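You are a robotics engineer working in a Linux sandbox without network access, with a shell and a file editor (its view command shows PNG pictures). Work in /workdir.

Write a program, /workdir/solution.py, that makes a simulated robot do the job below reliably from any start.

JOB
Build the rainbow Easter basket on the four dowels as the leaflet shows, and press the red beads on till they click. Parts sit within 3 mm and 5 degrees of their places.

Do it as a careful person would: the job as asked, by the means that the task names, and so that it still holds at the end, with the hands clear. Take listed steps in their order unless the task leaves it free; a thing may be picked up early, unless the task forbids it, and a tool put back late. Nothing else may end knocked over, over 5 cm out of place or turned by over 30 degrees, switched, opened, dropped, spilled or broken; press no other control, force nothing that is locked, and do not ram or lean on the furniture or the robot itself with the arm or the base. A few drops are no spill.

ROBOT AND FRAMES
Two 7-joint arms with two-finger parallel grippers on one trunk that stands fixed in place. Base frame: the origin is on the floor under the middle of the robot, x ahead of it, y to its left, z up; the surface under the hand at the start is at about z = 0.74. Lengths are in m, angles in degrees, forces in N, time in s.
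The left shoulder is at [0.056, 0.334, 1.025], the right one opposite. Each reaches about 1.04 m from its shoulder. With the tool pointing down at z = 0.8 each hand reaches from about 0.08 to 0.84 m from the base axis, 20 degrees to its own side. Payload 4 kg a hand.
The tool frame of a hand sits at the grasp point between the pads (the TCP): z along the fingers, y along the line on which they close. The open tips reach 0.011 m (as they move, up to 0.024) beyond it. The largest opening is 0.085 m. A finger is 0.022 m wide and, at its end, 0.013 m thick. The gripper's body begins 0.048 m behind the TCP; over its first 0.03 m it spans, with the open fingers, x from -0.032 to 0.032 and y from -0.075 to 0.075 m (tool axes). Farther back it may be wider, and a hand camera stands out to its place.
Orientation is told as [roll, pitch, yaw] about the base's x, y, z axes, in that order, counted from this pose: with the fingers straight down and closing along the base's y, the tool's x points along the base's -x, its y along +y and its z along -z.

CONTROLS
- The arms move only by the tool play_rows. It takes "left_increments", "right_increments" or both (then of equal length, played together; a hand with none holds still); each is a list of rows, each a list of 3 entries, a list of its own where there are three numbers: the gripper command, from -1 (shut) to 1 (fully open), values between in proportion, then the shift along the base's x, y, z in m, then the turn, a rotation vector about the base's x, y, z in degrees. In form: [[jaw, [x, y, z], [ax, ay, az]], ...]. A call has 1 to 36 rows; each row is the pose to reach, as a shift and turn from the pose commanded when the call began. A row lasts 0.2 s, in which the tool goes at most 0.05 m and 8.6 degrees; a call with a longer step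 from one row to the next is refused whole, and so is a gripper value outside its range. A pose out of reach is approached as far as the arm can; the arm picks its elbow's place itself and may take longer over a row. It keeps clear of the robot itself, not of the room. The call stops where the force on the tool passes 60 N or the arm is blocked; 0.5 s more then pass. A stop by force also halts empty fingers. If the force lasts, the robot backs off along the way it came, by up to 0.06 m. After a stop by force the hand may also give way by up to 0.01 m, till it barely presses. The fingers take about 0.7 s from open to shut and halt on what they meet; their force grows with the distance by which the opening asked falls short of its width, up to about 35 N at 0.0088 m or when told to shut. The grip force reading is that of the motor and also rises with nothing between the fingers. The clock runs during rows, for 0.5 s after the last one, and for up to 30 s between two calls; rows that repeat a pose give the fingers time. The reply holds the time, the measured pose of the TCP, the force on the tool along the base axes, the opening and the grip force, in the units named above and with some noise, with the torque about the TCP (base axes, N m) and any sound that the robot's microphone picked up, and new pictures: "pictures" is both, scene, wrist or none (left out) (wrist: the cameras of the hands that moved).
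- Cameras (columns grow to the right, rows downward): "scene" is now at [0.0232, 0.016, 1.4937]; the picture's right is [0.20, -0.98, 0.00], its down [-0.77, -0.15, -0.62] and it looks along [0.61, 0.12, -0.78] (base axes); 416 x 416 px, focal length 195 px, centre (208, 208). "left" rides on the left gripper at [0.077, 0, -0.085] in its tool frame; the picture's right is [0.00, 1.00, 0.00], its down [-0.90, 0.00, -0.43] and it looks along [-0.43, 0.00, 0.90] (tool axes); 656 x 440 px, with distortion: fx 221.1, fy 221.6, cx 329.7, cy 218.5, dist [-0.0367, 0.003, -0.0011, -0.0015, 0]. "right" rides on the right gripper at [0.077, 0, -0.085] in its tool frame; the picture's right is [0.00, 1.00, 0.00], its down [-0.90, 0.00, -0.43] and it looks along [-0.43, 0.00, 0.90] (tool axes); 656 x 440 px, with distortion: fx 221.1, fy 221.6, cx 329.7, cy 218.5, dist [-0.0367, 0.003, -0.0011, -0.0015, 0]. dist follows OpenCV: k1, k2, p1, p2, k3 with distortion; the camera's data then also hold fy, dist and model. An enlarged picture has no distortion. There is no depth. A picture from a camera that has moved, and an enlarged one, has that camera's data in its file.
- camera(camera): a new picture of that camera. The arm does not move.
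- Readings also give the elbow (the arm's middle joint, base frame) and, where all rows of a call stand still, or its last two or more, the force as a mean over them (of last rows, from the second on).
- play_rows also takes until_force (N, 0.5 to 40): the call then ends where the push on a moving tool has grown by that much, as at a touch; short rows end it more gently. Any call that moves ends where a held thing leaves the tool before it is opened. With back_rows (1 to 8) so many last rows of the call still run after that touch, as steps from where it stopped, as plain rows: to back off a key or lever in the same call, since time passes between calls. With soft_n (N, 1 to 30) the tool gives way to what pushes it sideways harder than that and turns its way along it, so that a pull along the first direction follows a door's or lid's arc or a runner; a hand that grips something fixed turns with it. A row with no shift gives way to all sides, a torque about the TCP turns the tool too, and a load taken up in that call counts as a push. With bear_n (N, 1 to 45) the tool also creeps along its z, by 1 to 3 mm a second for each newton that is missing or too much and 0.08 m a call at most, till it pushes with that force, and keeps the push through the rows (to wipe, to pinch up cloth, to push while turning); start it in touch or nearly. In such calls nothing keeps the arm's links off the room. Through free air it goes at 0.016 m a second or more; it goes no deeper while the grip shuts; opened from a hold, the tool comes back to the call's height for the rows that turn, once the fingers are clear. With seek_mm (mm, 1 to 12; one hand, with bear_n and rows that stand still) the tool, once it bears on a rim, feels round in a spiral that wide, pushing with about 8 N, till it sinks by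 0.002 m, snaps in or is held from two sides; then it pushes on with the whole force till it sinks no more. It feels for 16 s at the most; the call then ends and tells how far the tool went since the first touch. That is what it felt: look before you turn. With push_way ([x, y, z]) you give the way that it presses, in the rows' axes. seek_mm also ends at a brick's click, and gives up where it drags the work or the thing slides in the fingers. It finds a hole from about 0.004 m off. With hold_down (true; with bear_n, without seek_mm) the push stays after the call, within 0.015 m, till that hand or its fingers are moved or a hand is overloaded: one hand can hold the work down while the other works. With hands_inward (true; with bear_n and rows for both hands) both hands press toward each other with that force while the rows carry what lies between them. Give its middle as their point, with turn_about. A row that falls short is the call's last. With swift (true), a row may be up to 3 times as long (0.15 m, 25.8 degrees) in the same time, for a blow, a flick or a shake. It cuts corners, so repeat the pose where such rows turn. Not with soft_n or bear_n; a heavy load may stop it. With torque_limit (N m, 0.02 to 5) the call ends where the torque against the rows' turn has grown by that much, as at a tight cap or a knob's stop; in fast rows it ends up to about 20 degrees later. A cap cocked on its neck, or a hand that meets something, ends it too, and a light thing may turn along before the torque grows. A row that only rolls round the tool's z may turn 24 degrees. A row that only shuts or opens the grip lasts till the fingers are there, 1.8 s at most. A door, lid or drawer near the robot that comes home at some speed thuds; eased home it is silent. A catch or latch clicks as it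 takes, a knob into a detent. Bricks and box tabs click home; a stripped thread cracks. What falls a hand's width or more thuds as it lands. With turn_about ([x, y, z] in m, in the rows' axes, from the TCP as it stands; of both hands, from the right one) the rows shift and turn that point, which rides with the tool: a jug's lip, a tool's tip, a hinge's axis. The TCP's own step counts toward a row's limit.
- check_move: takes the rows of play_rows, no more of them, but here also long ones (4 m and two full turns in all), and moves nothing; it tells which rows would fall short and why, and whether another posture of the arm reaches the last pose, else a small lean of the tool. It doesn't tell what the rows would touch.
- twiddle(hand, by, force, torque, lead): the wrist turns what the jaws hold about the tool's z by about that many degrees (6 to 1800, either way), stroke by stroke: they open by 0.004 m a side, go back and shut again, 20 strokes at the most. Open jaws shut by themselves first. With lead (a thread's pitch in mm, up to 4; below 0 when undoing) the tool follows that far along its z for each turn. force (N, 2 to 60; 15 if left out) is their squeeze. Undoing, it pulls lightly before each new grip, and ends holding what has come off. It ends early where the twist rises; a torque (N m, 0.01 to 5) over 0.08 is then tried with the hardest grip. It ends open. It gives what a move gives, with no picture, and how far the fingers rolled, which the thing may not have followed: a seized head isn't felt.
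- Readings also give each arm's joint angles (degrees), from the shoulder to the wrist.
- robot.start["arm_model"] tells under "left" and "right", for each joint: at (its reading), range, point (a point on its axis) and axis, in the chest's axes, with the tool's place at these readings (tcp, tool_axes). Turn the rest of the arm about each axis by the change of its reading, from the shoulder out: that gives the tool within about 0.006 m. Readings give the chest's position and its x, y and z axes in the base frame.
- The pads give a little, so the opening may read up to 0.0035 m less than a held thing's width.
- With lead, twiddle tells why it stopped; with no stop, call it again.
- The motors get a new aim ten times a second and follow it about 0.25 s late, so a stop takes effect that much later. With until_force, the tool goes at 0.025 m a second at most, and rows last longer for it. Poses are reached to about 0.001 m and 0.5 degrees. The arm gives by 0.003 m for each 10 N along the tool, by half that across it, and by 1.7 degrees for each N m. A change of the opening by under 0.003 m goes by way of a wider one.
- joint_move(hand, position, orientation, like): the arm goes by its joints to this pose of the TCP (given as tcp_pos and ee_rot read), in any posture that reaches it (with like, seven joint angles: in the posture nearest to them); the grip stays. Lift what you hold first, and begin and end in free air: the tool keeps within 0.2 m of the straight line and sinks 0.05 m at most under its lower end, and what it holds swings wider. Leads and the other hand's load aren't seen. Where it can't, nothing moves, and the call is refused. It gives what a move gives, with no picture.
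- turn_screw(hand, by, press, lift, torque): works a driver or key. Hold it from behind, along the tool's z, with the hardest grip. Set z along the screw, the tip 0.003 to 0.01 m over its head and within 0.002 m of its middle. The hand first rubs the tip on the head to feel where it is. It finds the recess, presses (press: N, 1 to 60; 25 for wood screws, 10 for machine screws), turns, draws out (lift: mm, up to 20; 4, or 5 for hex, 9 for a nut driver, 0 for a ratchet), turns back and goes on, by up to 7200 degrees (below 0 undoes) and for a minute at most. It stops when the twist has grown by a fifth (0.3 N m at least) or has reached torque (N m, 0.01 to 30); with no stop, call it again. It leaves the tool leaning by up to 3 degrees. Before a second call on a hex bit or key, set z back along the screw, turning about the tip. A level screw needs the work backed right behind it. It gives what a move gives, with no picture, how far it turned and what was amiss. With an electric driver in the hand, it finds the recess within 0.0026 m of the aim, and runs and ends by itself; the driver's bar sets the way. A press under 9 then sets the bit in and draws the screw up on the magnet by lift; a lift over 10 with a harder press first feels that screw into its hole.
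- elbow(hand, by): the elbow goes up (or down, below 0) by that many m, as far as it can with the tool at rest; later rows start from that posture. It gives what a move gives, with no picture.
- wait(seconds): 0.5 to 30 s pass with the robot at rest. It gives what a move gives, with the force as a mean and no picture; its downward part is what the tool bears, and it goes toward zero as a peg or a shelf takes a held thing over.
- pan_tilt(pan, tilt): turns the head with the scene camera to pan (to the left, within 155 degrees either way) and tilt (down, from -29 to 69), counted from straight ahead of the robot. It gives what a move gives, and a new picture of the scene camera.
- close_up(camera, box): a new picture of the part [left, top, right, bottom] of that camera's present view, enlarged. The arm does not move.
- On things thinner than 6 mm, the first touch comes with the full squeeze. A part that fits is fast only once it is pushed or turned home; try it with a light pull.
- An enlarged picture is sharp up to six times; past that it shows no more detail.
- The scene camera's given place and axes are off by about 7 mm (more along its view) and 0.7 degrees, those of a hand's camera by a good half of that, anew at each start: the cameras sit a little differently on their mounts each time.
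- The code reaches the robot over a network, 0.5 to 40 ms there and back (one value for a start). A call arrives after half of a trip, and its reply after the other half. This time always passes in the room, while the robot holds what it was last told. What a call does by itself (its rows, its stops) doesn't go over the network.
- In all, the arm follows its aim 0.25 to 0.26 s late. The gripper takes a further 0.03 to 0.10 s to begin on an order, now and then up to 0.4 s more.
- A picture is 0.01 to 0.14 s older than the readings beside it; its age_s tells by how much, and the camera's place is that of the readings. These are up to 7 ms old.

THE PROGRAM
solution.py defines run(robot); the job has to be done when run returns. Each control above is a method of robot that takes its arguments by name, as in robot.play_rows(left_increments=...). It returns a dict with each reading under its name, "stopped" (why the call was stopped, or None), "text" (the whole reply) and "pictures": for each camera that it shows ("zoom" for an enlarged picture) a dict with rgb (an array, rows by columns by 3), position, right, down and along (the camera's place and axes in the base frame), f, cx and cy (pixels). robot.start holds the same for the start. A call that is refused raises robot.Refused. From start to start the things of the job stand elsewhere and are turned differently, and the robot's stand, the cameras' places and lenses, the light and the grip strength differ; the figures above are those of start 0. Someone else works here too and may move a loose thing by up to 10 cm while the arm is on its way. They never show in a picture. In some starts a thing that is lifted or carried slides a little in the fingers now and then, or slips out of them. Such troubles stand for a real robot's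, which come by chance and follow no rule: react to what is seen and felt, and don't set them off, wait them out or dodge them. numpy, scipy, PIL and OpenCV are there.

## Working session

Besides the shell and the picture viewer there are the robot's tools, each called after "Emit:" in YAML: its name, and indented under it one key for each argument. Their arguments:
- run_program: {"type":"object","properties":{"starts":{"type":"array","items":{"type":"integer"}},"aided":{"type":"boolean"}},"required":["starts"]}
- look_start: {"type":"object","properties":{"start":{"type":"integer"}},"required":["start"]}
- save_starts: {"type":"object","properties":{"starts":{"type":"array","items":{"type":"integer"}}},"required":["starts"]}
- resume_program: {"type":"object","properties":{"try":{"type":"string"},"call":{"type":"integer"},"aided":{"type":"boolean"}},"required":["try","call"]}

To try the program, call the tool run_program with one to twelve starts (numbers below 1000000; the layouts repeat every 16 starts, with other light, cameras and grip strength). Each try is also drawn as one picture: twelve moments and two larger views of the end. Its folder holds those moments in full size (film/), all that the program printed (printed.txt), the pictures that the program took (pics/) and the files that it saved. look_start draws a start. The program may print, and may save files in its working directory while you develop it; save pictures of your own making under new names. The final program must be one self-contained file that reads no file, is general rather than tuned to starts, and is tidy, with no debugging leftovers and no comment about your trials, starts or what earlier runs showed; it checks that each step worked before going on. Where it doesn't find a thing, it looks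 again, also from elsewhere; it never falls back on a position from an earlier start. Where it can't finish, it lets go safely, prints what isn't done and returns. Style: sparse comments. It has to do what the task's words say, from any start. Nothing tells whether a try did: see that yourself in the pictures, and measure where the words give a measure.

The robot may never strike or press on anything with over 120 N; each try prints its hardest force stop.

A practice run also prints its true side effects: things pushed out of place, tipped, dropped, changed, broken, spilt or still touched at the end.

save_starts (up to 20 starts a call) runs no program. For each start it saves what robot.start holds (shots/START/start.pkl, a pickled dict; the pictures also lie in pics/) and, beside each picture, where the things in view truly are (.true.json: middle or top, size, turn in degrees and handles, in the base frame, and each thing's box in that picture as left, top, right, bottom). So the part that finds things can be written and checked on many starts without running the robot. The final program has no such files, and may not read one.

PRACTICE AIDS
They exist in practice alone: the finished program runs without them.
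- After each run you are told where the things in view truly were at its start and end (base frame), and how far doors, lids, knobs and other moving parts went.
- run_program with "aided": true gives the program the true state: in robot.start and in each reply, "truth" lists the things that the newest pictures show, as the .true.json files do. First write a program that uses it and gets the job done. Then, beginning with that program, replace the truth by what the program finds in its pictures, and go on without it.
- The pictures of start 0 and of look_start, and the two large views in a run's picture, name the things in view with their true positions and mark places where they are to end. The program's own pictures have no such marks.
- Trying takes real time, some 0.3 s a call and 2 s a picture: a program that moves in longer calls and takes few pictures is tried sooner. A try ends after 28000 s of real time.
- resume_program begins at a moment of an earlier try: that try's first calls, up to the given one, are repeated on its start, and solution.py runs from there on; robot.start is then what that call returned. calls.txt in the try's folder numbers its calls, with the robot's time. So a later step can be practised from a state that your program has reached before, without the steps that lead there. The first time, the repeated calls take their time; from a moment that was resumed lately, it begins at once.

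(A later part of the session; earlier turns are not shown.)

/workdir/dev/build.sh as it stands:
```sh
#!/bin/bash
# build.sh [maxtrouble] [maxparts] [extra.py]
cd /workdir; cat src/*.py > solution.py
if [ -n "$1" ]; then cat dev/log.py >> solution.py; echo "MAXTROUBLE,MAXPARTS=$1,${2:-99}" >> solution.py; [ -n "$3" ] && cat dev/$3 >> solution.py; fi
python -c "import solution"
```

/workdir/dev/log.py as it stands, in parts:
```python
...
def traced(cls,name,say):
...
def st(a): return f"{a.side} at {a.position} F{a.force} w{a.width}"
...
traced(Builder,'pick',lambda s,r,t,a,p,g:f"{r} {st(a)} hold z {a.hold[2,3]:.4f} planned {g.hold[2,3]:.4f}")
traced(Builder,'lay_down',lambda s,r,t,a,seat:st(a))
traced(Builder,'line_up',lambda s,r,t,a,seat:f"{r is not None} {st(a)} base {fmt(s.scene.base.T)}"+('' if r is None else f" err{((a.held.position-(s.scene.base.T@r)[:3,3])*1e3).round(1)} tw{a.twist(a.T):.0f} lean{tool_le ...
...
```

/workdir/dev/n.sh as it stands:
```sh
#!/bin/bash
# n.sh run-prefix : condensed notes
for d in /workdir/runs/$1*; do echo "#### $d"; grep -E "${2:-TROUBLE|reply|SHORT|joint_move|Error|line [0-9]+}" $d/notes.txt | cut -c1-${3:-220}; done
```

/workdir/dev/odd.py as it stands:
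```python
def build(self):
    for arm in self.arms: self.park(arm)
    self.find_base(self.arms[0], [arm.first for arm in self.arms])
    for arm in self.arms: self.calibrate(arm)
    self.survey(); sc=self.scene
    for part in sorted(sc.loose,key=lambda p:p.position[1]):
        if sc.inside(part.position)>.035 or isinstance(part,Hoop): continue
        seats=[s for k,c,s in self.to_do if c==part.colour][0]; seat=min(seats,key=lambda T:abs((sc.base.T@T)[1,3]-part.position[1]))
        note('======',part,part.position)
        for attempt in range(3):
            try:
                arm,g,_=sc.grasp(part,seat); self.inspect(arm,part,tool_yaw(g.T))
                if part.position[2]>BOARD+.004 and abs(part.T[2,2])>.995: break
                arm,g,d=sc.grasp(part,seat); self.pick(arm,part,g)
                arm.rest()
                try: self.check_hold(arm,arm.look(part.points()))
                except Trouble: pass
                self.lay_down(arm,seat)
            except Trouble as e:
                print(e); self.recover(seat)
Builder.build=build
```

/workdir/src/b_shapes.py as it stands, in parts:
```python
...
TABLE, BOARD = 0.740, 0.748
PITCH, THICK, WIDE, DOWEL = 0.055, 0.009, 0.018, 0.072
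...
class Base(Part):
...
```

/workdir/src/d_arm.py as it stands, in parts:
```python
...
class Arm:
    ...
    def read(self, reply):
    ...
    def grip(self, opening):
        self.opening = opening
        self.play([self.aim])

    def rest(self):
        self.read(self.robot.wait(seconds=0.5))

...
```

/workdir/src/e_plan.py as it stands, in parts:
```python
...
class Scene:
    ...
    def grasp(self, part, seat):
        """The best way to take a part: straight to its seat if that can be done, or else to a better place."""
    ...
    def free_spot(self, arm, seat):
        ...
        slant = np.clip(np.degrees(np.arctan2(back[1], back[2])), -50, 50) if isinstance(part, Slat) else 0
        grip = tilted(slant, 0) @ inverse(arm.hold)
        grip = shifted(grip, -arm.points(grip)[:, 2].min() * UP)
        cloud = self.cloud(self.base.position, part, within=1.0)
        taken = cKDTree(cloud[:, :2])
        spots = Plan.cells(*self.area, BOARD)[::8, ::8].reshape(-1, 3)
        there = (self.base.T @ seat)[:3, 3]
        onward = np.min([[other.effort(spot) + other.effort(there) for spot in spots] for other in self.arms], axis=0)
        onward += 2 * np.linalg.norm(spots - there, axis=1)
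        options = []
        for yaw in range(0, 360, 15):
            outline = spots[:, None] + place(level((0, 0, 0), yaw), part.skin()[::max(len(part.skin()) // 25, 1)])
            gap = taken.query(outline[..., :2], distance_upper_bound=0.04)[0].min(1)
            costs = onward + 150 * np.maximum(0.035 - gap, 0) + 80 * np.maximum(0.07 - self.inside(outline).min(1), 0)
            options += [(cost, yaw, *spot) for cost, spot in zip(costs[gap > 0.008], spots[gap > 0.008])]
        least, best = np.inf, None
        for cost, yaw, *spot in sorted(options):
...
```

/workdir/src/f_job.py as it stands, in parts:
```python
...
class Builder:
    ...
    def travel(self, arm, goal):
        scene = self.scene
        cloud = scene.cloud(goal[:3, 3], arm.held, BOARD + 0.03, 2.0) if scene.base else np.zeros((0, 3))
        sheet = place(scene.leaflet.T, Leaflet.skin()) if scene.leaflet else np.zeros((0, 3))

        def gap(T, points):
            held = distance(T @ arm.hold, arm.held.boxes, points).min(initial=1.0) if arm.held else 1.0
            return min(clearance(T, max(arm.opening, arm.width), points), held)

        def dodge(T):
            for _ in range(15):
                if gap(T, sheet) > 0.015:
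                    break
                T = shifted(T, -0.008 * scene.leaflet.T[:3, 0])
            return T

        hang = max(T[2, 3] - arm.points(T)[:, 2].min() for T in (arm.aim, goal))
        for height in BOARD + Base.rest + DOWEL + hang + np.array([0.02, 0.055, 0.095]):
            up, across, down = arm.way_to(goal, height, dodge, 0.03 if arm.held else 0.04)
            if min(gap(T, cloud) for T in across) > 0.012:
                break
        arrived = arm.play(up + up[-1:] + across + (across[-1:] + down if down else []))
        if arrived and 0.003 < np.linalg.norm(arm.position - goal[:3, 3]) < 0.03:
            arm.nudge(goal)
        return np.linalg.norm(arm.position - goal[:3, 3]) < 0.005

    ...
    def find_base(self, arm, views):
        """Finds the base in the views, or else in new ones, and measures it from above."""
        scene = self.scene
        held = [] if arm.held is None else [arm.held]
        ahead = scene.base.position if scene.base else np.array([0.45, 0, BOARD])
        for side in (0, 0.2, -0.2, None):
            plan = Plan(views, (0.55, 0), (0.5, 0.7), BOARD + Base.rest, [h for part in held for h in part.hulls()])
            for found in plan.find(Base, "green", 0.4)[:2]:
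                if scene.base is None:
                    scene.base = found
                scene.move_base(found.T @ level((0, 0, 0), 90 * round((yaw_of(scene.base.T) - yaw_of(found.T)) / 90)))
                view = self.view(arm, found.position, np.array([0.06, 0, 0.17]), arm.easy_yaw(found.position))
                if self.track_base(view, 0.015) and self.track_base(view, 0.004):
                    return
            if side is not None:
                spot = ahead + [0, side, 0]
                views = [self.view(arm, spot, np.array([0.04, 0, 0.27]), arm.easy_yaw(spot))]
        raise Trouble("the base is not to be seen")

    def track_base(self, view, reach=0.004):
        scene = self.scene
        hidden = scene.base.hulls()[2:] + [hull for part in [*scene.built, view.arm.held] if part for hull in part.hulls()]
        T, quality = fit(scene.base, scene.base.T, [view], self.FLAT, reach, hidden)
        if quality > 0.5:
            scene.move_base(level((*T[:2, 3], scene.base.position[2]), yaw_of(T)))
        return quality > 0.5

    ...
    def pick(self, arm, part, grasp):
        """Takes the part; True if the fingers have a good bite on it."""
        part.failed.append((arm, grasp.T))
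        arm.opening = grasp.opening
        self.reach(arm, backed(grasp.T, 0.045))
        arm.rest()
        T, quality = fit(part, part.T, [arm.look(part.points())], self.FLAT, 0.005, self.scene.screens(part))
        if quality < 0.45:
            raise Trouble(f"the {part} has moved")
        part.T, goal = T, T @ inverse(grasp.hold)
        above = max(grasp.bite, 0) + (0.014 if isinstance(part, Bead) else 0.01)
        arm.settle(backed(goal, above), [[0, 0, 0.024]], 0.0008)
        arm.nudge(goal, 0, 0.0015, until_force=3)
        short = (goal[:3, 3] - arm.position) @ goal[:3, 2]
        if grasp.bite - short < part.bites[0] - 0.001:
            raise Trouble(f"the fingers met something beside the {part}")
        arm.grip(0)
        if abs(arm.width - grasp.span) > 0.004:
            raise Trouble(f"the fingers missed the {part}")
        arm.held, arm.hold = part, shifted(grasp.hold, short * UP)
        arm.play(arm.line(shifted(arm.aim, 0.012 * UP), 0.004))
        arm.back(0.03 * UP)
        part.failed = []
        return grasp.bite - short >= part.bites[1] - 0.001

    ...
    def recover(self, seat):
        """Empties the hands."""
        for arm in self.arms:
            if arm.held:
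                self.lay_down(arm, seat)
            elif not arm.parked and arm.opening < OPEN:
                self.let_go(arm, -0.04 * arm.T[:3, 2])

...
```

```bash
cd /workdir; python - <<'E'
p='src/d_arm.py'; s=open(p).read()
s=s.replace('''    def rest(self):''','''    def pinch(self):
        """Shuts the fingers while they bear lightly on what is under them."""
        still = self.rows([self.aim])[0]
        rows = [still] * 6 + [[-1.0, *still[1:]]] * 5
        self.read(self.robot.play_rows(**{f"{self.side}_increments": rows}, bear_n=3))
        self.aim, self.opening = self.T.copy(), 0

    def rest(self):''')
open(p,'w').write(s)
p='src/f_job.py'; s=open(p).read()
s=s.replace('''        arm.grip(0)
''','''        if grasp.bite - short < -0.002:
            arm.pinch()
        else:
            arm.grip(0)
''')
s=s.replace('''                if self.track_base(view, 0.015) and self.track_base(view, 0.004):''','''                if self.track_base(view, np.array([10, 10, 8, 1, 1, 5]), 0.015):''')
s=s.replace("def track_base(self, view, reach=0.004):","def track_base(self, view, spread=FLAT, reach=0.004):").replace("[view], self.FLAT, reach, hidden)","[view], spread, reach, hidden)")
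s=s.replace('''        for height in BOARD + Base.rest + DOWEL + hang + np.array([0.02, 0.055, 0.095]):''','''        for height in hang + np.array([0.785, 0.86, 0.895, 0.935])[0 if arm.held and goal[2, 3] < 0.84 else 1:]:''')
open(p,'w').write(s)
p='src/e_plan.py'; s=open(p).read()
s=s.replace("onward += 2 * np.linalg.norm(spots - there, axis=1)","onward += np.linalg.norm(spots - there, axis=1) + 4 * np.linalg.norm(spots - part.position, axis=1)")
open(p,'w').write(s)
p='dev/log.py'; s=open(p).read()
s=s.replace("traced(Builder,'lay_down'","traced(Arm,'pinch',lambda s,r,t:st(s))\ntraced(Arm,'nudge',lambda s,r,t,*a,**k:st(s)+f' goal {a[0][:3,3]}' if k else None)\ntraced(Builder,'lay_down'")
open(p,'w').write(s)
p='dev/odd.py'; s=open(p).read()
s=s.replace("isinstance(part,Hoop): continue","not isinstance(part,Slat): continue").replace("print(e); self.recover(seat)","print(e); self.recover(seat)\n                if 'slipped' in str(e): break")
open(p,'w').write(s)
E
dev/build.sh 9 99 odd.py
```

```text
(no output)
```

Emit:
run_program:
  starts: [1,2,11,12,14]

```text
start 1: the program ran to its end; ended at 188 s after 96 calls; force stops 0; side effects: basket pink0 is still touched; picture: runs/012_start1/film.png
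truly, at the start (base frame, m): dowel base middle [0.452, 0.075, 0.794], turned -90.0 degrees; basket slat middle [0.433, -0.195, 0.752], turned 10.0 degrees; basket slat middle [0.488, 0.254, 0.752], turned 89.0 degrees; basket slat middle [0.735, 0.069, 0.744], turned 94.0 degrees; basket slat middle [0.666, 0.299, 0.752], turned -84.0 degrees; basket slat middle [0.404, 0.251, 0.752], turned -81.0 degrees; basket slat middle [0.557, -0.125, 0.752], turned -92.0 degrees; basket slat middle [0.557, 0.275, 0.752], turned -92.0 degrees; basket slat middle [0.542, -0.325, 0.752], turned -6.0 degrees; basket slat middle [0.692, -0.097, 0.752], turned 77.0 degrees; basket slat middle [0.449, 0.275, 0.752], turned -90.0 degrees; basket slat middle [0.348, -0.085, 0.749], turned 88.0 degrees; basket slat middle [0.407, 0.465, 0.752], turned -125.0 degrees; basket hoop middle [0.625, 0.075, 0.792], turned -90.0 degrees; wooden bead middle [0.716, 0.207, 0.749], turned -16.0 degrees; wooden bead middle [0.546, 0.476, 0.757], turned 89.0 degrees
truly, at the end (base frame, m): dowel base middle [0.452, 0.075, 0.794], turned -90.0 degrees; basket slat middle [0.433, -0.195, 0.752], turned 10.0 degrees; basket slat middle [0.488, 0.254, 0.752], turned 89.0 degrees; basket slat middle [0.735, 0.069, 0.744], turned 94.0 degrees; basket slat middle [0.666, 0.299, 0.752], turned -84.0 degrees; basket slat middle [0.404, 0.251, 0.752], turned -81.0 degrees; basket slat middle [0.557, -0.125, 0.752], turned -92.0 degrees; basket slat middle [0.557, 0.275, 0.752], turned -92.0 degrees; basket slat middle [0.542, -0.325, 0.752], turned -6.0 degrees; basket slat middle [0.692, -0.097, 0.752], turned 77.0 degrees; basket slat middle [0.449, 0.275, 0.752], turned -90.0 degrees; basket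 slat middle [0.36, -0.626, 1.005], turned 45.0 degrees; basket slat middle [0.407, 0.465, 0.752], turned -125.0 degrees; basket hoop middle [0.625, 0.075, 0.792], turned -90.0 degrees; wooden bead middle [0.546, 0.476, 0.757], turned 89.0 degrees; blue t-shirt middle [0.461, -0.638, 0.763]
no room to lay the pink slat down
Stopped: no room to lay the pink slat down. Not fitted: 2 purple slat, 2 blue slat, 2 green slat, 2 yellow slat, 2 orange slat, 2 pink slat, 1 white hoop, 4 red bead.
time 188 calls 96 troubles 2

start 2: the program ran to its end; ended at 372 s after 192 calls; force stops 1, the hardest at 60 N; side effects: none; picture: runs/012_start2/film.png
truly, at the start (base frame, m): dowel base middle [0.302, 0.075, 0.794], turned -90.0 degrees; basket slat middle [0.299, -0.125, 0.752], turned -90.0 degrees; basket slat middle [0.408, 0.449, 0.752], turned -135.0 degrees; basket slat middle [0.422, -0.263, 0.752], turned -91.0 degrees; basket slat middle [0.498, 0.334, 0.752], turned 84.0 degrees; basket slat middle [0.286, 0.395, 0.752], turned -128.0 degrees; basket slat middle [0.581, -0.005, 0.744], turned -88.0 degrees; basket slat middle [0.407, 0.308, 0.752], turned -78.0 degrees; basket slat middle [0.564, -0.212, 0.751], turned 34.0 degrees; basket slat middle [0.245, -0.125, 0.752], turned -92.0 degrees; basket slat middle [0.195, 0.306, 0.744], turned 92.0 degrees; basket slat middle [0.366, -0.223, 0.752], turned 74.0 degrees; basket slat middle [0.564, 0.298, 0.744], turned -89.0 degrees; basket hoop middle [0.483, 0.038, 0.792], turned -4.0 degrees; wooden bead middle [0.304, 0.297, 0.757], turned -49.0 degrees; wooden bead middle [0.441, 0.17, 0.757], turned 171.0 degrees
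truly, at the end (base frame, m): dowel base middle [0.302, 0.075, 0.794], turned -90.0 degrees; basket slat middle [0.299, -0.125, 0.752], turned -90.0 degrees; basket slat middle [0.408, 0.449, 0.752], turned -135.0 degrees; basket slat middle [0.422, -0.263, 0.752], turned -91.0 degrees; basket slat middle [0.498, 0.334, 0.752], turned 84.0 degrees; basket slat middle [0.286, 0.395, 0.752], turned -128.0 degrees; basket slat middle [0.423, -0.099, 0.752], turned -45.0 degrees; basket slat middle [0.407, 0.308, 0.752], turned -78.0 degrees; basket slat middle [0.625, -0.272, 0.744], turned 36.0 degrees; basket slat middle [0.245, -0.125, 0.752], turned -92.0 degrees; basket slat middle [0.19, 0.306, 0.744], turned 85.0 degrees; basket slat middle [0.366, -0.223, 0.752], turned 74.0 degrees; basket slat middle [0.564, 0.298, 0.744], turned -89.0 degrees; basket hoop middle [0.483, 0.038, 0.792], turned -4.0 degrees; wooden bead middle [0.304, 0.297, 0.757], turned -49.0 degrees; wooden bead middle [0.441, 0.17, 0.757], turned 171.0 degrees
the yellow slat has moved
the yellow slat is not where it was seen
the yellow slat is not where it was seen
the fingers met something beside the pink slat
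the fingers met something beside the pink slat
the fingers met something beside the pink slat
the fingers missed the orange slat
the fingers missed the orange slat
the right hand could not get to [0.19 0.32 0.81]
time 372 calls 192 troubles 9

start 11: the program ran to its end; ended at 256 s after 128 calls; force stops 0; side effects: none; picture: runs/012_start11/film.png
truly, at the start (base frame, m): dowel base middle [0.352, 0.075, 0.794], turned -90.0 degrees; basket slat middle [0.248, 0.103, 0.744], turned -90.0 degrees; basket slat middle [0.479, 0.475, 0.752], turned 37.0 degrees; basket slat middle [0.511, -0.125, 0.752], turned -90.0 degrees; basket slat middle [0.594, 0.237, 0.752], turned 66.0 degrees; basket slat middle [0.295, 0.275, 0.752], turned -92.0 degrees; basket slat middle [0.457, -0.125, 0.752], turned -92.0 degrees; basket slat middle [0.457, 0.275, 0.752], turned -92.0 degrees; basket slat middle [0.565, -0.125, 0.752], turned -88.0 degrees; basket slat middle [0.328, -0.144, 0.752], turned 26.0 degrees; basket slat middle [0.366, 0.31, 0.752], turned 118.0 degrees; basket slat middle [0.34, -0.343, 0.752], turned -142.0 degrees; basket slat middle [0.511, 0.275, 0.752], turned -90.0 degrees; basket hoop middle [0.537, 0.058, 0.792], turned -46.0 degrees; wooden bead middle [0.632, 0.333, 0.749], turned -89.0 degrees; wooden bead middle [0.559, 0.367, 0.757], turned -37.0 degrees
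truly, at the end (base frame, m): dowel base middle [0.354, 0.075, 0.794], turned -90.0 degrees; basket slat middle [0.253, 0.105, 0.744], turned -90.0 degrees; basket slat middle [0.481, 0.475, 0.752], turned 37.0 degrees; basket slat middle [0.513, -0.125, 0.752], turned -90.0 degrees; basket slat middle [0.596, 0.237, 0.752], turned 66.0 degrees; basket slat middle [0.297, 0.275, 0.752], turned -92.0 degrees; basket slat middle [0.459, -0.125, 0.752], turned -92.0 degrees; basket slat middle [0.459, 0.275, 0.752], turned -92.0 degrees; basket slat middle [0.567, -0.125, 0.752], turned -88.0 degrees; basket slat middle [0.33, -0.144, 0.752], turned 26.0 degrees; basket slat middle [0.368, 0.31, 0.752], turned 118.0 degrees; basket slat middle [0.342, -0.343, 0.752], turned -142.0 degrees; basket slat middle [0.513, 0.275, 0.752], turned -90.0 degrees; basket hoop middle [0.539, 0.058, 0.792], turned -46.0 degrees; wooden bead middle [0.561, 0.367, 0.757], turned -37.0 degrees; wooden bead middle [0.378, -0.231, 0.757], turned -86.0 degrees
the fingers missed the purple slat
the fingers missed the purple slat
no hand can get at the purple slat
time 256 calls 128 troubles 3

start 12: the program ran to its end; ended at 310 s after 179 calls; force stops 0; side effects: none; picture: runs/012_start12/film.png
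truly, at the start (base frame, m): dowel base middle [0.528, 0.06, 0.794], turned 174.0 degrees; basket slat middle [0.404, 0.044, 0.749], turned -90.0 degrees; basket slat middle [0.553, 0.275, 0.752], turned -88.0 degrees; basket slat middle [0.661, -0.125, 0.752], turned -90.0 degrees; basket slat middle [0.715, 0.275, 0.752], turned -88.0 degrees; basket slat middle [0.495, 0.501, 0.749], turned 0.0 degrees; basket slat middle [0.581, -0.108, 0.752], turned 46.0 degrees; basket slat middle [0.601, 0.304, 0.752], turned -93.0 degrees; basket slat middle [0.736, -0.189, 0.752], turned -53.0 degrees; basket slat middle [0.436, -0.176, 0.752], turned 98.0 degrees; basket slat middle [0.407, 0.256, 0.752], turned -74.0 degrees; basket slat middle [0.568, -0.281, 0.752], turned 51.0 degrees; basket slat middle [0.674, 0.417, 0.752], turned 89.0 degrees; basket hoop middle [0.719, 0.092, 0.792], turned -159.0 degrees; wooden bead middle [0.605, 0.453, 0.757], turned -149.0 degrees; wooden bead middle [0.786, 0.267, 0.749], turned 72.0 degrees
truly, at the end (base frame, m): dowel base middle [0.528, 0.06, 0.794], turned 174.0 degrees; basket slat middle [0.484, 0.269, 0.752], turned 90.0 degrees; basket slat middle [0.553, 0.275, 0.752], turned -88.0 degrees; basket slat middle [0.661, -0.125, 0.752], turned -90.0 degrees; basket slat middle [0.715, 0.275, 0.752], turned -88.0 degrees; basket slat middle [0.549, 0.415, 0.752], turned 0.0 degrees; basket slat middle [0.581, -0.108, 0.752], turned 46.0 degrees; basket slat middle [0.601, 0.304, 0.752], turned -93.0 degrees; basket slat middle [0.736, -0.189, 0.752], turned -53.0 degrees; basket slat middle [0.436, -0.176, 0.752], turned 98.0 degrees; basket slat middle [0.657, 0.235, 0.752], turned -90.0 degrees; basket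 slat middle [0.568, -0.281, 0.752], turned 51.0 degrees; basket slat middle [0.674, 0.417, 0.752], turned 89.0 degrees; basket hoop middle [0.719, 0.092, 0.792], turned -159.0 degrees; wooden bead middle [0.605, 0.453, 0.757], turned -149.0 degrees; wooden bead middle [0.493, -0.093, 0.757], turned -26.0 degrees
the fingers missed the purple slat
time 310 calls 179 troubles 1

start 14: the program ran to its end; ended at 272 s after 158 calls; force stops 0; side effects: none; picture: runs/012_start14/film.png
truly, at the start (base frame, m): dowel base middle [0.367, 0.018, 0.794], turned -90.0 degrees; basket slat middle [0.366, -0.182, 0.752], turned -90.0 degrees; basket slat middle [0.417, 0.219, 0.752], turned -88.0 degrees; basket slat middle [0.558, -0.1, 0.752], turned -68.0 degrees; basket slat middle [0.449, 0.442, 0.752], turned 71.0 degrees; basket slat middle [0.309, 0.218, 0.752], turned -92.0 degrees; basket slat middle [0.383, -0.331, 0.752], turned 172.0 degrees; basket slat middle [0.619, 0.267, 0.752], turned 114.0 degrees; basket slat middle [0.442, -0.208, 0.752], turned 88.0 degrees; basket slat middle [0.312, -0.182, 0.752], turned -92.0 degrees; basket slat middle [0.363, 0.218, 0.752], turned -90.0 degrees; basket slat middle [0.254, -0.175, 0.744], turned -90.0 degrees; basket slat middle [0.525, 0.219, 0.752], turned -90.0 degrees; basket hoop middle [0.553, 0.059, 0.792], turned -168.0 degrees; wooden bead middle [0.486, 0.189, 0.757], turned -40.0 degrees; wooden bead middle [0.602, 0.173, 0.757], turned 144.0 degrees
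truly, at the end (base frame, m): dowel base middle [0.367, 0.018, 0.794], turned -90.0 degrees; basket slat middle [0.366, -0.182, 0.752], turned -90.0 degrees; basket slat middle [0.417, 0.219, 0.752], turned -88.0 degrees; basket slat middle [0.558, -0.1, 0.752], turned -68.0 degrees; basket slat middle [0.499, -0.154, 0.752], turned -90.0 degrees; basket slat middle [0.309, 0.218, 0.752], turned -92.0 degrees; basket slat middle [0.383, -0.331, 0.752], turned 172.0 degrees; basket slat middle [0.466, 0.343, 0.752], turned -165.0 degrees; basket slat middle [0.442, -0.208, 0.752], turned 88.0 degrees; basket slat middle [0.312, -0.182, 0.752], turned -92.0 degrees; basket slat middle [0.363, 0.218, 0.752], turned -90.0 degrees; basket slat middle [0.254, -0.175, 0.744], turned -90.0 degrees; basket slat middle [0.525, 0.219, 0.752], turned -90.0 degrees; basket hoop middle [0.553, 0.059, 0.792], turned -168.0 degrees; wooden bead middle [0.486, 0.189, 0.757], turned -40.0 degrees; blue t-shirt middle [0.361, -0.688, 0.763]
the fingers missed the pink slat
the fingers missed the pink slat
the fingers missed the pink slat
time 272 calls 158 troubles 3
```

```bash
cd /workdir; for s in 1 2 11 12 14; do dev/n.sh 012_start$s\$ ; echo "## $s"; grep -E 'TROUBLE|reply|SHORT|pick |pinch|nudge|grasp.*y-?[0-9]+\.[1-9]|lay_down' runs/012_start$s/notes.txt | cut -c1-200| head -32; done 2>/dev/null
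```

```text
#### /workdir/runs/012_start1$*
## 1
[64 109s] grasp pink slat [ 0.3469 -0.0853  0.7496] y88.1 rp[-87.1  -0.4] right direct=False lean[ 0. -0.] off-0.000 bite-4.4 room14 span0.0099 tw48 3.0s
[69 120s] nudge right at [ 0.347  -0.0862  0.7778] F[-0.4  0.9  0.4] w0.0243 goal [ 0.347  -0.087   0.7768]
[70 123s] pinch right at [ 0.3477 -0.0857  0.7727] F[ 1.6 -0.4  2.6] w0.0089
[72 125s] pick False right at [ 0.348  -0.0884  0.8129] F[-0.6  0.7  0.2] w0.0089 hold z 0.0249 planned 0.0239
[76 136s] nudge right at [ 0.4725 -0.0965  0.7795] F[-0.2 -0.5  0.1] w0.0089 goal [ 0.4727 -0.0968  0.7653]
[79 139s] lay_down right at [ 0.4904 -0.1137  0.8147] F[ 0.6 -0.2  0.8] w0.0201
[79 139s] grasp pink slat [ 0.4601 -0.0869  0.7525] y45.2 rp[ 0. -0.] right direct=True lean[ 0. -0.] off0.006 bite3.5 room14 span0.0180 tw14 0.0s
[85 145s] grasp pink slat [ 0.4557 -0.0834  0.7578] y46.9 rp[-89.8  -0.5] right direct=False lean[ 0. -0.] off0.006 bite3.5 room14 span0.0091 tw15 9.0s
[90 162s] nudge right at [ 0.451  -0.0878  0.7773] F[-0.2  0.9  0.7] w0.023 goal [ 0.4513 -0.0881  0.7781]
[93 166s] pick True right at [ 0.4513 -0.0871  0.8191] F[ 0.9 -0.5 -0.7] w0.0088 hold z 0.0198 planned 0.0206
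[95 166s] TROUBLE in free_spot no room to lay the pink slat down
[95 166s] TROUBLE in free_spot no room to lay the pink slat down
#### /workdir/runs/012_start2$*
## 2
[56 96s] grasp yellow slat [ 0.5646 -0.2121  0.7517] y34.1 rp[1.6 4.8] right direct=True lean[-3.  4.] off-0.000 bite1.2 room14 span0.0182 tw20 1.7s
[59 101s] TROUBLE in pick the yellow slat has moved
[61 104s] grasp yellow slat [ 0.5646 -0.2121  0.7517] y34.1 rp[1.6 4.8] right direct=True lean[-3.  4.] off0.012 bite2.2 room14 span0.0182 tw20 4.7s
[67 114s] TROUBLE in inspect the yellow slat is not where it was seen
[67 114s] grasp yellow slat [ 0.5646 -0.2121  0.7517] y34.1 rp[1.6 4.8] right direct=True lean[-3.  4.] off0.012 bite2.2 room14 span0.0182 tw20 5.0s
[73 124s] TROUBLE in inspect the yellow slat is not where it was seen
[80 138s] grasp green slat [ 0.5804 -0.0051  0.7446] y91.8 rp[ 9.3 -0.2] left direct=False lean[0. 0.] off0.000 bite1.6 room9 span0.0192 tw-55 11.4s
[85 157s] nudge left at [ 0.5805 -0.0052  0.7652] F[-0.7  0.2  0.9] w0.0281 goal [ 0.5802 -0.0052  0.7654]
[88 161s] pick True left at [ 0.5801 -0.0051  0.8086] F[0.4 0.4 0.4] w0.0178 hold z 0.0206 planned 0.0208
[92 171s] nudge left at [ 0.4229 -0.0987  0.7732] F[-0.3  0.6  1.2] w0.0178 goal [ 0.4233 -0.0984  0.7623]
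[95 175s] lay_down left at [ 0.424  -0.0982  0.8142] F[ 0.7 -0.3 -0.6] w0.0286
[107 189s] grasp pink slat [0.5644 0.298  0.7445] y91.4 rp[ 0. -0.] left direct=True lean[-12.  -0.] off-0.006 bite1.2 room9 span0.0180 tw87 4.6s
[113 204s] nudge left at [0.5632 0.3116 0.7737] F[ 0.2 -0.1  1.1] w0.0273 goal [0.5639 0.3096 0.7672]
[113 204s] TROUBLE in pick the fingers met something beside the pink slat
[115 206s] grasp pink slat [0.5642 0.2988 0.7445] y91.4 rp[0. 0.] left direct=True lean[-12.  -0.] off0.006 bite1.2 room9 span0.0180 tw-93 5.6s
[122 222s] grasp pink slat [0.5644 0.298  0.7445] y91.4 rp[ 0. -0.] left direct=True lean[-12.  -0.] off0.006 bite1.2 room9 span0.0180 tw-93 5.8s
[127 234s] nudge left at [0.5633 0.3112 0.7737] F[0.  0.5 0.9] w0.0273 goal [0.5637 0.309  0.7672]
[127 234s] TROUBLE in pick the fingers met something beside the pink slat
[129 236s] grasp pink slat [0.564  0.2982 0.7445] y91.5 rp[0. 0.] left direct=True lean[-12.  -0.] off-0.006 bite1.2 room9 span0.0180 tw87 7.8s
[136 254s] grasp pink slat [0.5642 0.2983 0.7445] y91.4 rp[ 0. -0.] left direct=True lean[-12.  -0.] off-0.006 bite1.2 room9 span0.0180 tw87 8.1s
[141 268s] nudge left at [0.5637 0.3123 0.7735] F[-0.2  0.4  1.4] w0.0279 goal [0.564  0.3096 0.7672]
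[141 268s] TROUBLE in pick the fingers met something beside the pink slat
[145 285s]    reply: right hand out of reach, approached as far as the arm can: row 35 (row 35: the arm would meet the other arm; short by 0.014 m and 0.0 degrees)
[145 285s] travel SHORT goal [0.13   0.2546 0.877 ] lean[ 0. -0.] tw9 str0.615 right at [0.1694 0.2421 0.8818] F[-0.4  0.4  1. ] w0.0852 j[75.9 45.1 -6.4 69.9  5.2 65.1  7.8]
[150 288s] grasp orange slat [0.1953 0.306  0.7445] y91.8 rp[ 0. -0.] right direct=True lean[ 0. -0.] off0.000 bite3.5 room9 span0.0180 tw14 3.2s
[156 300s] nudge right at [0.1953 0.3065 0.7715] F[0.4 0.2 0.5] w0.027 goal [0.1955 0.3062 0.7654]
[157 303s] pinch right at [0.1954 0.3067 0.7729] F[-1.  -1.3  3.8] w0.0001
[157 303s] TROUBLE in pick the fingers missed the orange slat
[159 306s] grasp orange slat [0.1955 0.3062 0.7445] y91.8 rp[-0.  0.] right direct=True lean[12.  0.] off0.012 bite1.2 room9 span0.0180 tw16 3.8s
[160 312s]    reply: right hand out of reach, approached as far as the arm can: row 5 (row 5: the arm would meet the other arm; short by 0.03 m and 0.0 degrees)
[160 312s] travel SHORT goal [0.1272 0.2539 0.8695] lean[ 0. -0.] tw9 str0.612 right at [0.1724 0.2901 0.868 ] F[ 0.3 -0.1  0.4] w0.0849 j[ 63.1  59.3 -44.6  56.   38.3  77.1  -7.9]
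[165 315s] grasp orange slat [0.1969 0.3057 0.7445] y91.7 rp[ 0. -0.] right direct=True lean[12.  0.] off0.012 bite1.2 room9 span0.0180 tw16 4.4s
#### /workdir/runs/012_start11$*
## 11
[82 147s] grasp purple slat [0.2483 0.1033 0.7445] y89.9 rp[ 0. -0.] left direct=True lean[ 0. -0.] off-0.012 bite3.5 room9 span0.0180 tw-39 4.6s
[89 167s] nudge left at [0.2483 0.0924 0.7718] F[ 0.7 -0.3  0. ] w0.027 goal [0.2481 0.0913 0.7654]
[90 170s] pinch left at [0.2481 0.0934 0.7727] F[0.1 0.4 2.8] w0.0001
[90 170s] TROUBLE in pick the fingers missed the purple slat
[92 172s] grasp purple slat [0.2481 0.1033 0.7445] y89.8 rp[ 0. -0.] right direct=True lean[ 0. -0.] off0.012 bite3.5 room9 span0.0180 tw24 7.1s
[100 193s] grasp purple slat [0.2486 0.1045 0.7445] y89.9 rp[ 0. -0.] right direct=True lean[ 6. -0.] off0.006 bite2.4 room5 span0.0180 tw26 6.8s
[111 210s] nudge right at [0.2479 0.0953 0.7731] F[ 0.5 -0.2  0.3] w0.0228 goal [0.2488 0.0959 0.7664]
[112 213s]    reply: stopped in row 10 (right hand): the held thing left the tool
[112 213s] pinch right at [0.247  0.0953 0.7738] F[0.  0.6 0.5] w0.0001
[112 213s] TROUBLE in pick the fingers missed the purple slat
[114 215s] grasp purple slat [0.2488 0.1042 0.7445] y89.9 rp[-0.  0.] left direct=True lean[ 6. -0.] off-0.006 bite2.4 room5 span0.0180 tw-36 8.1s
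[121 235s] TROUBLE in grasp no hand can get at the purple slat
#### /workdir/runs/012_start12$*
## 12
[80 142s] nudge left at [0.3955 0.0696 0.7706] F[ 0.7 -0.6  0.5] w0.0339 goal [0.3996 0.0693 0.7699]
[81 143s] TROUBLE in pick the fingers missed the purple slat
[91 166s] grasp purple slat [0.3899 0.0422 0.7445] y85.3 rp[ 0. -0.] left direct=True lean[-12.   1.] off0.000 bite1.2 room9 span0.0180 tw119 7.7s
[99 189s] nudge left at [0.3899 0.0484 0.7734] F[-0.2 -0.8  0.5] w0.027 goal [0.3908 0.0475 0.7672]
[100 192s] pinch left at [0.3905 0.0484 0.7735] F[1.4 0.9 2.6] w0.0171
[102 194s] pick False left at [0.3898 0.05   0.8128] F[ 0.3  0.5 -0.5] w0.0171 hold z 0.0294 planned 0.0232
[107 213s] nudge left at [0.484  0.2621 0.7815] F[ 0.4 -0.2  0.3] w0.0171 goal [0.4846 0.2633 0.7697]
[110 215s] lay_down left at [0.4818 0.2549 0.8212] F[-0.2 -0.2 -1.3] w0.0276
[124 228s] grasp orange slat [0.4076 0.2552 0.7517] y105.7 rp[-11.2   4.5] left direct=False lean[-4. -1.] off0.000 bite-0.2 room14 span0.0194 tw-65 7.4s
[130 242s] nudge left at [0.4077 0.2578 0.7736] F[0.6 0.5 0.3] w0.0334 goal [0.4073 0.2571 0.7742]
[133 245s] pick True left at [0.4085 0.258  0.8148] F[ 0.4 -0.3 -1.1] w0.0181 hold z 0.0220 planned 0.0226
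[138 257s] nudge left at [0.6575 0.2366 0.7737] F[0.2 0.8 0.9] w0.0181 goal [0.6598 0.2397 0.7632]
[141 260s] lay_down left at [0.6585 0.2401 0.8139] F[-0.7  0.5  0.4] w0.0292
[154 273s] grasp green slat [0.4953 0.5004 0.7491] y0.1 rp[-38.6  -0.1] left direct=False lean[-10.  -0.] off0.000 bite2.4 room14 span0.0201 tw-27 4.8s
[160 286s] nudge left at [0.4973 0.5052 0.7705] F[ 0.6 -0.4  0.3] w0.0344 goal [0.4952 0.5042 0.7702]
[163 289s] pick True left at [0.499  0.5061 0.812 ] F[ 0.  -0.2  0.8] w0.0197 hold z 0.0220 planned 0.0216
[167 298s] nudge left at [0.5506 0.4152 0.7777] F[-1.1  0.7  0.6] w0.0197 goal [0.5506 0.4139 0.7664]
[170 300s] lay_down left at [0.5496 0.4149 0.8203] F[ 0.4  1.7 -0.5] w0.0309
[170 300s] grasp green slat [0.5493 0.4161 0.7525] y0.2 rp[ 0. -0.] left direct=True lean[ 0. -0.] off0.000 bite3.5 room14 span0.0180 tw-9 0.0s
#### /workdir/runs/012_start14$*
## 14
[62 102s] grasp pink slat [ 0.2541 -0.1749  0.7445] y90.4 rp[ 0. -0.] right direct=True lean[ 0. -0.] off-0.006 bite3.5 room9 span0.0180 tw51 3.2s
[67 113s] nudge right at [ 0.2538 -0.1691  0.7717] F[-0.3  0.1  1.1] w0.0275 goal [ 0.2539 -0.169   0.7654]
[68 116s]    reply: stopped in row 11 (right hand): the held thing left the tool
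[68 116s] pinch right at [ 0.2534 -0.1689  0.7729] F[0.1 0.4 0.2] w0.0
[68 116s] TROUBLE in pick the fingers missed the pink slat
[70 118s] grasp pink slat [ 0.2539 -0.175   0.7445] y90.4 rp[ 0. -0.] right direct=True lean[0. 0.] off0.006 bite3.5 room9 span0.0180 tw-129 4.0s
[77 132s] grasp pink slat [ 0.2553 -0.1746  0.7445] y90.3 rp[ 0. -0.] right direct=True lean[ 0. -0.] off0.006 bite3.5 room9 span0.0180 tw-129 4.5s
[82 143s] nudge right at [ 0.2553 -0.1673  0.7716] F[0.  0.2 0.6] w0.0269 goal [ 0.2552 -0.1685  0.7654]
[83 146s]    reply: stopped in row 10 (right hand): the held thing left the tool
[83 146s] pinch right at [ 0.2546 -0.1673  0.7728] F[-0.9 -0.3  0.1] w0.0
[83 146s] TROUBLE in pick the fingers missed the pink slat
[85 148s] grasp pink slat [ 0.2552 -0.1745  0.7445] y90.3 rp[-0.  0.] left direct=True lean[-0. -0.] off0.000 bite3.5 room9 span0.0180 tw-21 4.2s
[92 166s] grasp pink slat [ 0.2541 -0.1754  0.7445] y90.2 rp[ 0. -0.] left direct=True lean[ 0. -0.] off0.000 bite3.5 room9 span0.0180 tw-21 5.1s
[97 178s] nudge left at [ 0.2539 -0.1762  0.7712] F[-0.5  0.  -0.1] w0.0265 goal [ 0.2537 -0.1757  0.7654]
[98 181s] pinch left at [ 0.2544 -0.1773  0.7727] F[ 0.  -0.7  2.3] w0.0
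[98 181s] TROUBLE in pick the fingers missed the pink slat
[106 191s] grasp yellow slat [0.6187 0.2671 0.7513] y113.7 rp[12.9 -4.5] left direct=False lean[ 0. 11.] off-0.025 bite1.4 room14 span0.0184 tw-58 6.4s
[114 207s] nudge left at [0.635  0.2451 0.7708] F[-0.7 -0.1 -0.8] w0.0327 goal [0.6327 0.2444 0.771 ]
[117 210s] pick True left at [0.635  0.2453 0.8125] F[-0.7 -0.1 -1. ] w0.018 hold z 0.0222 planned 0.0221
[121 220s] nudge left at [0.4907 0.3498 0.7746] F[-0.3  0.2 -0.7] w0.018 goal [0.491  0.3484 0.7636]
[124 223s] lay_down left at [0.4914 0.3497 0.8145] F[0.  0.  0.7] w0.0288
[136 234s] grasp blue slat [0.4493 0.4426 0.7521] y71.4 rp[1.8 6.1] left direct=True lean[-6.  2.] off0.012 bite2.6 room14 span0.0183 tw53 0.4s
[141 241s] nudge left at [0.4465 0.4355 0.7743] F[ 0.7 -0.3 -0.6] w0.0319 goal [0.4461 0.4337 0.7744]
[144 245s] pick True left at [0.4472 0.4358 0.8173] F[ 1.3 -0.1 -1.2] w0.0179 hold z 0.0213 planned 0.0212
[148 258s] nudge left at [ 0.4989 -0.1444  0.7745] F[0.4 0.1 1.2] w0.0179 goal [ 0.4984 -0.1441  0.7621]
[151 261s] lay_down left at [ 0.4988 -0.1446  0.8144] F[ 0.3 -0.2 -0.5] w0.029
```

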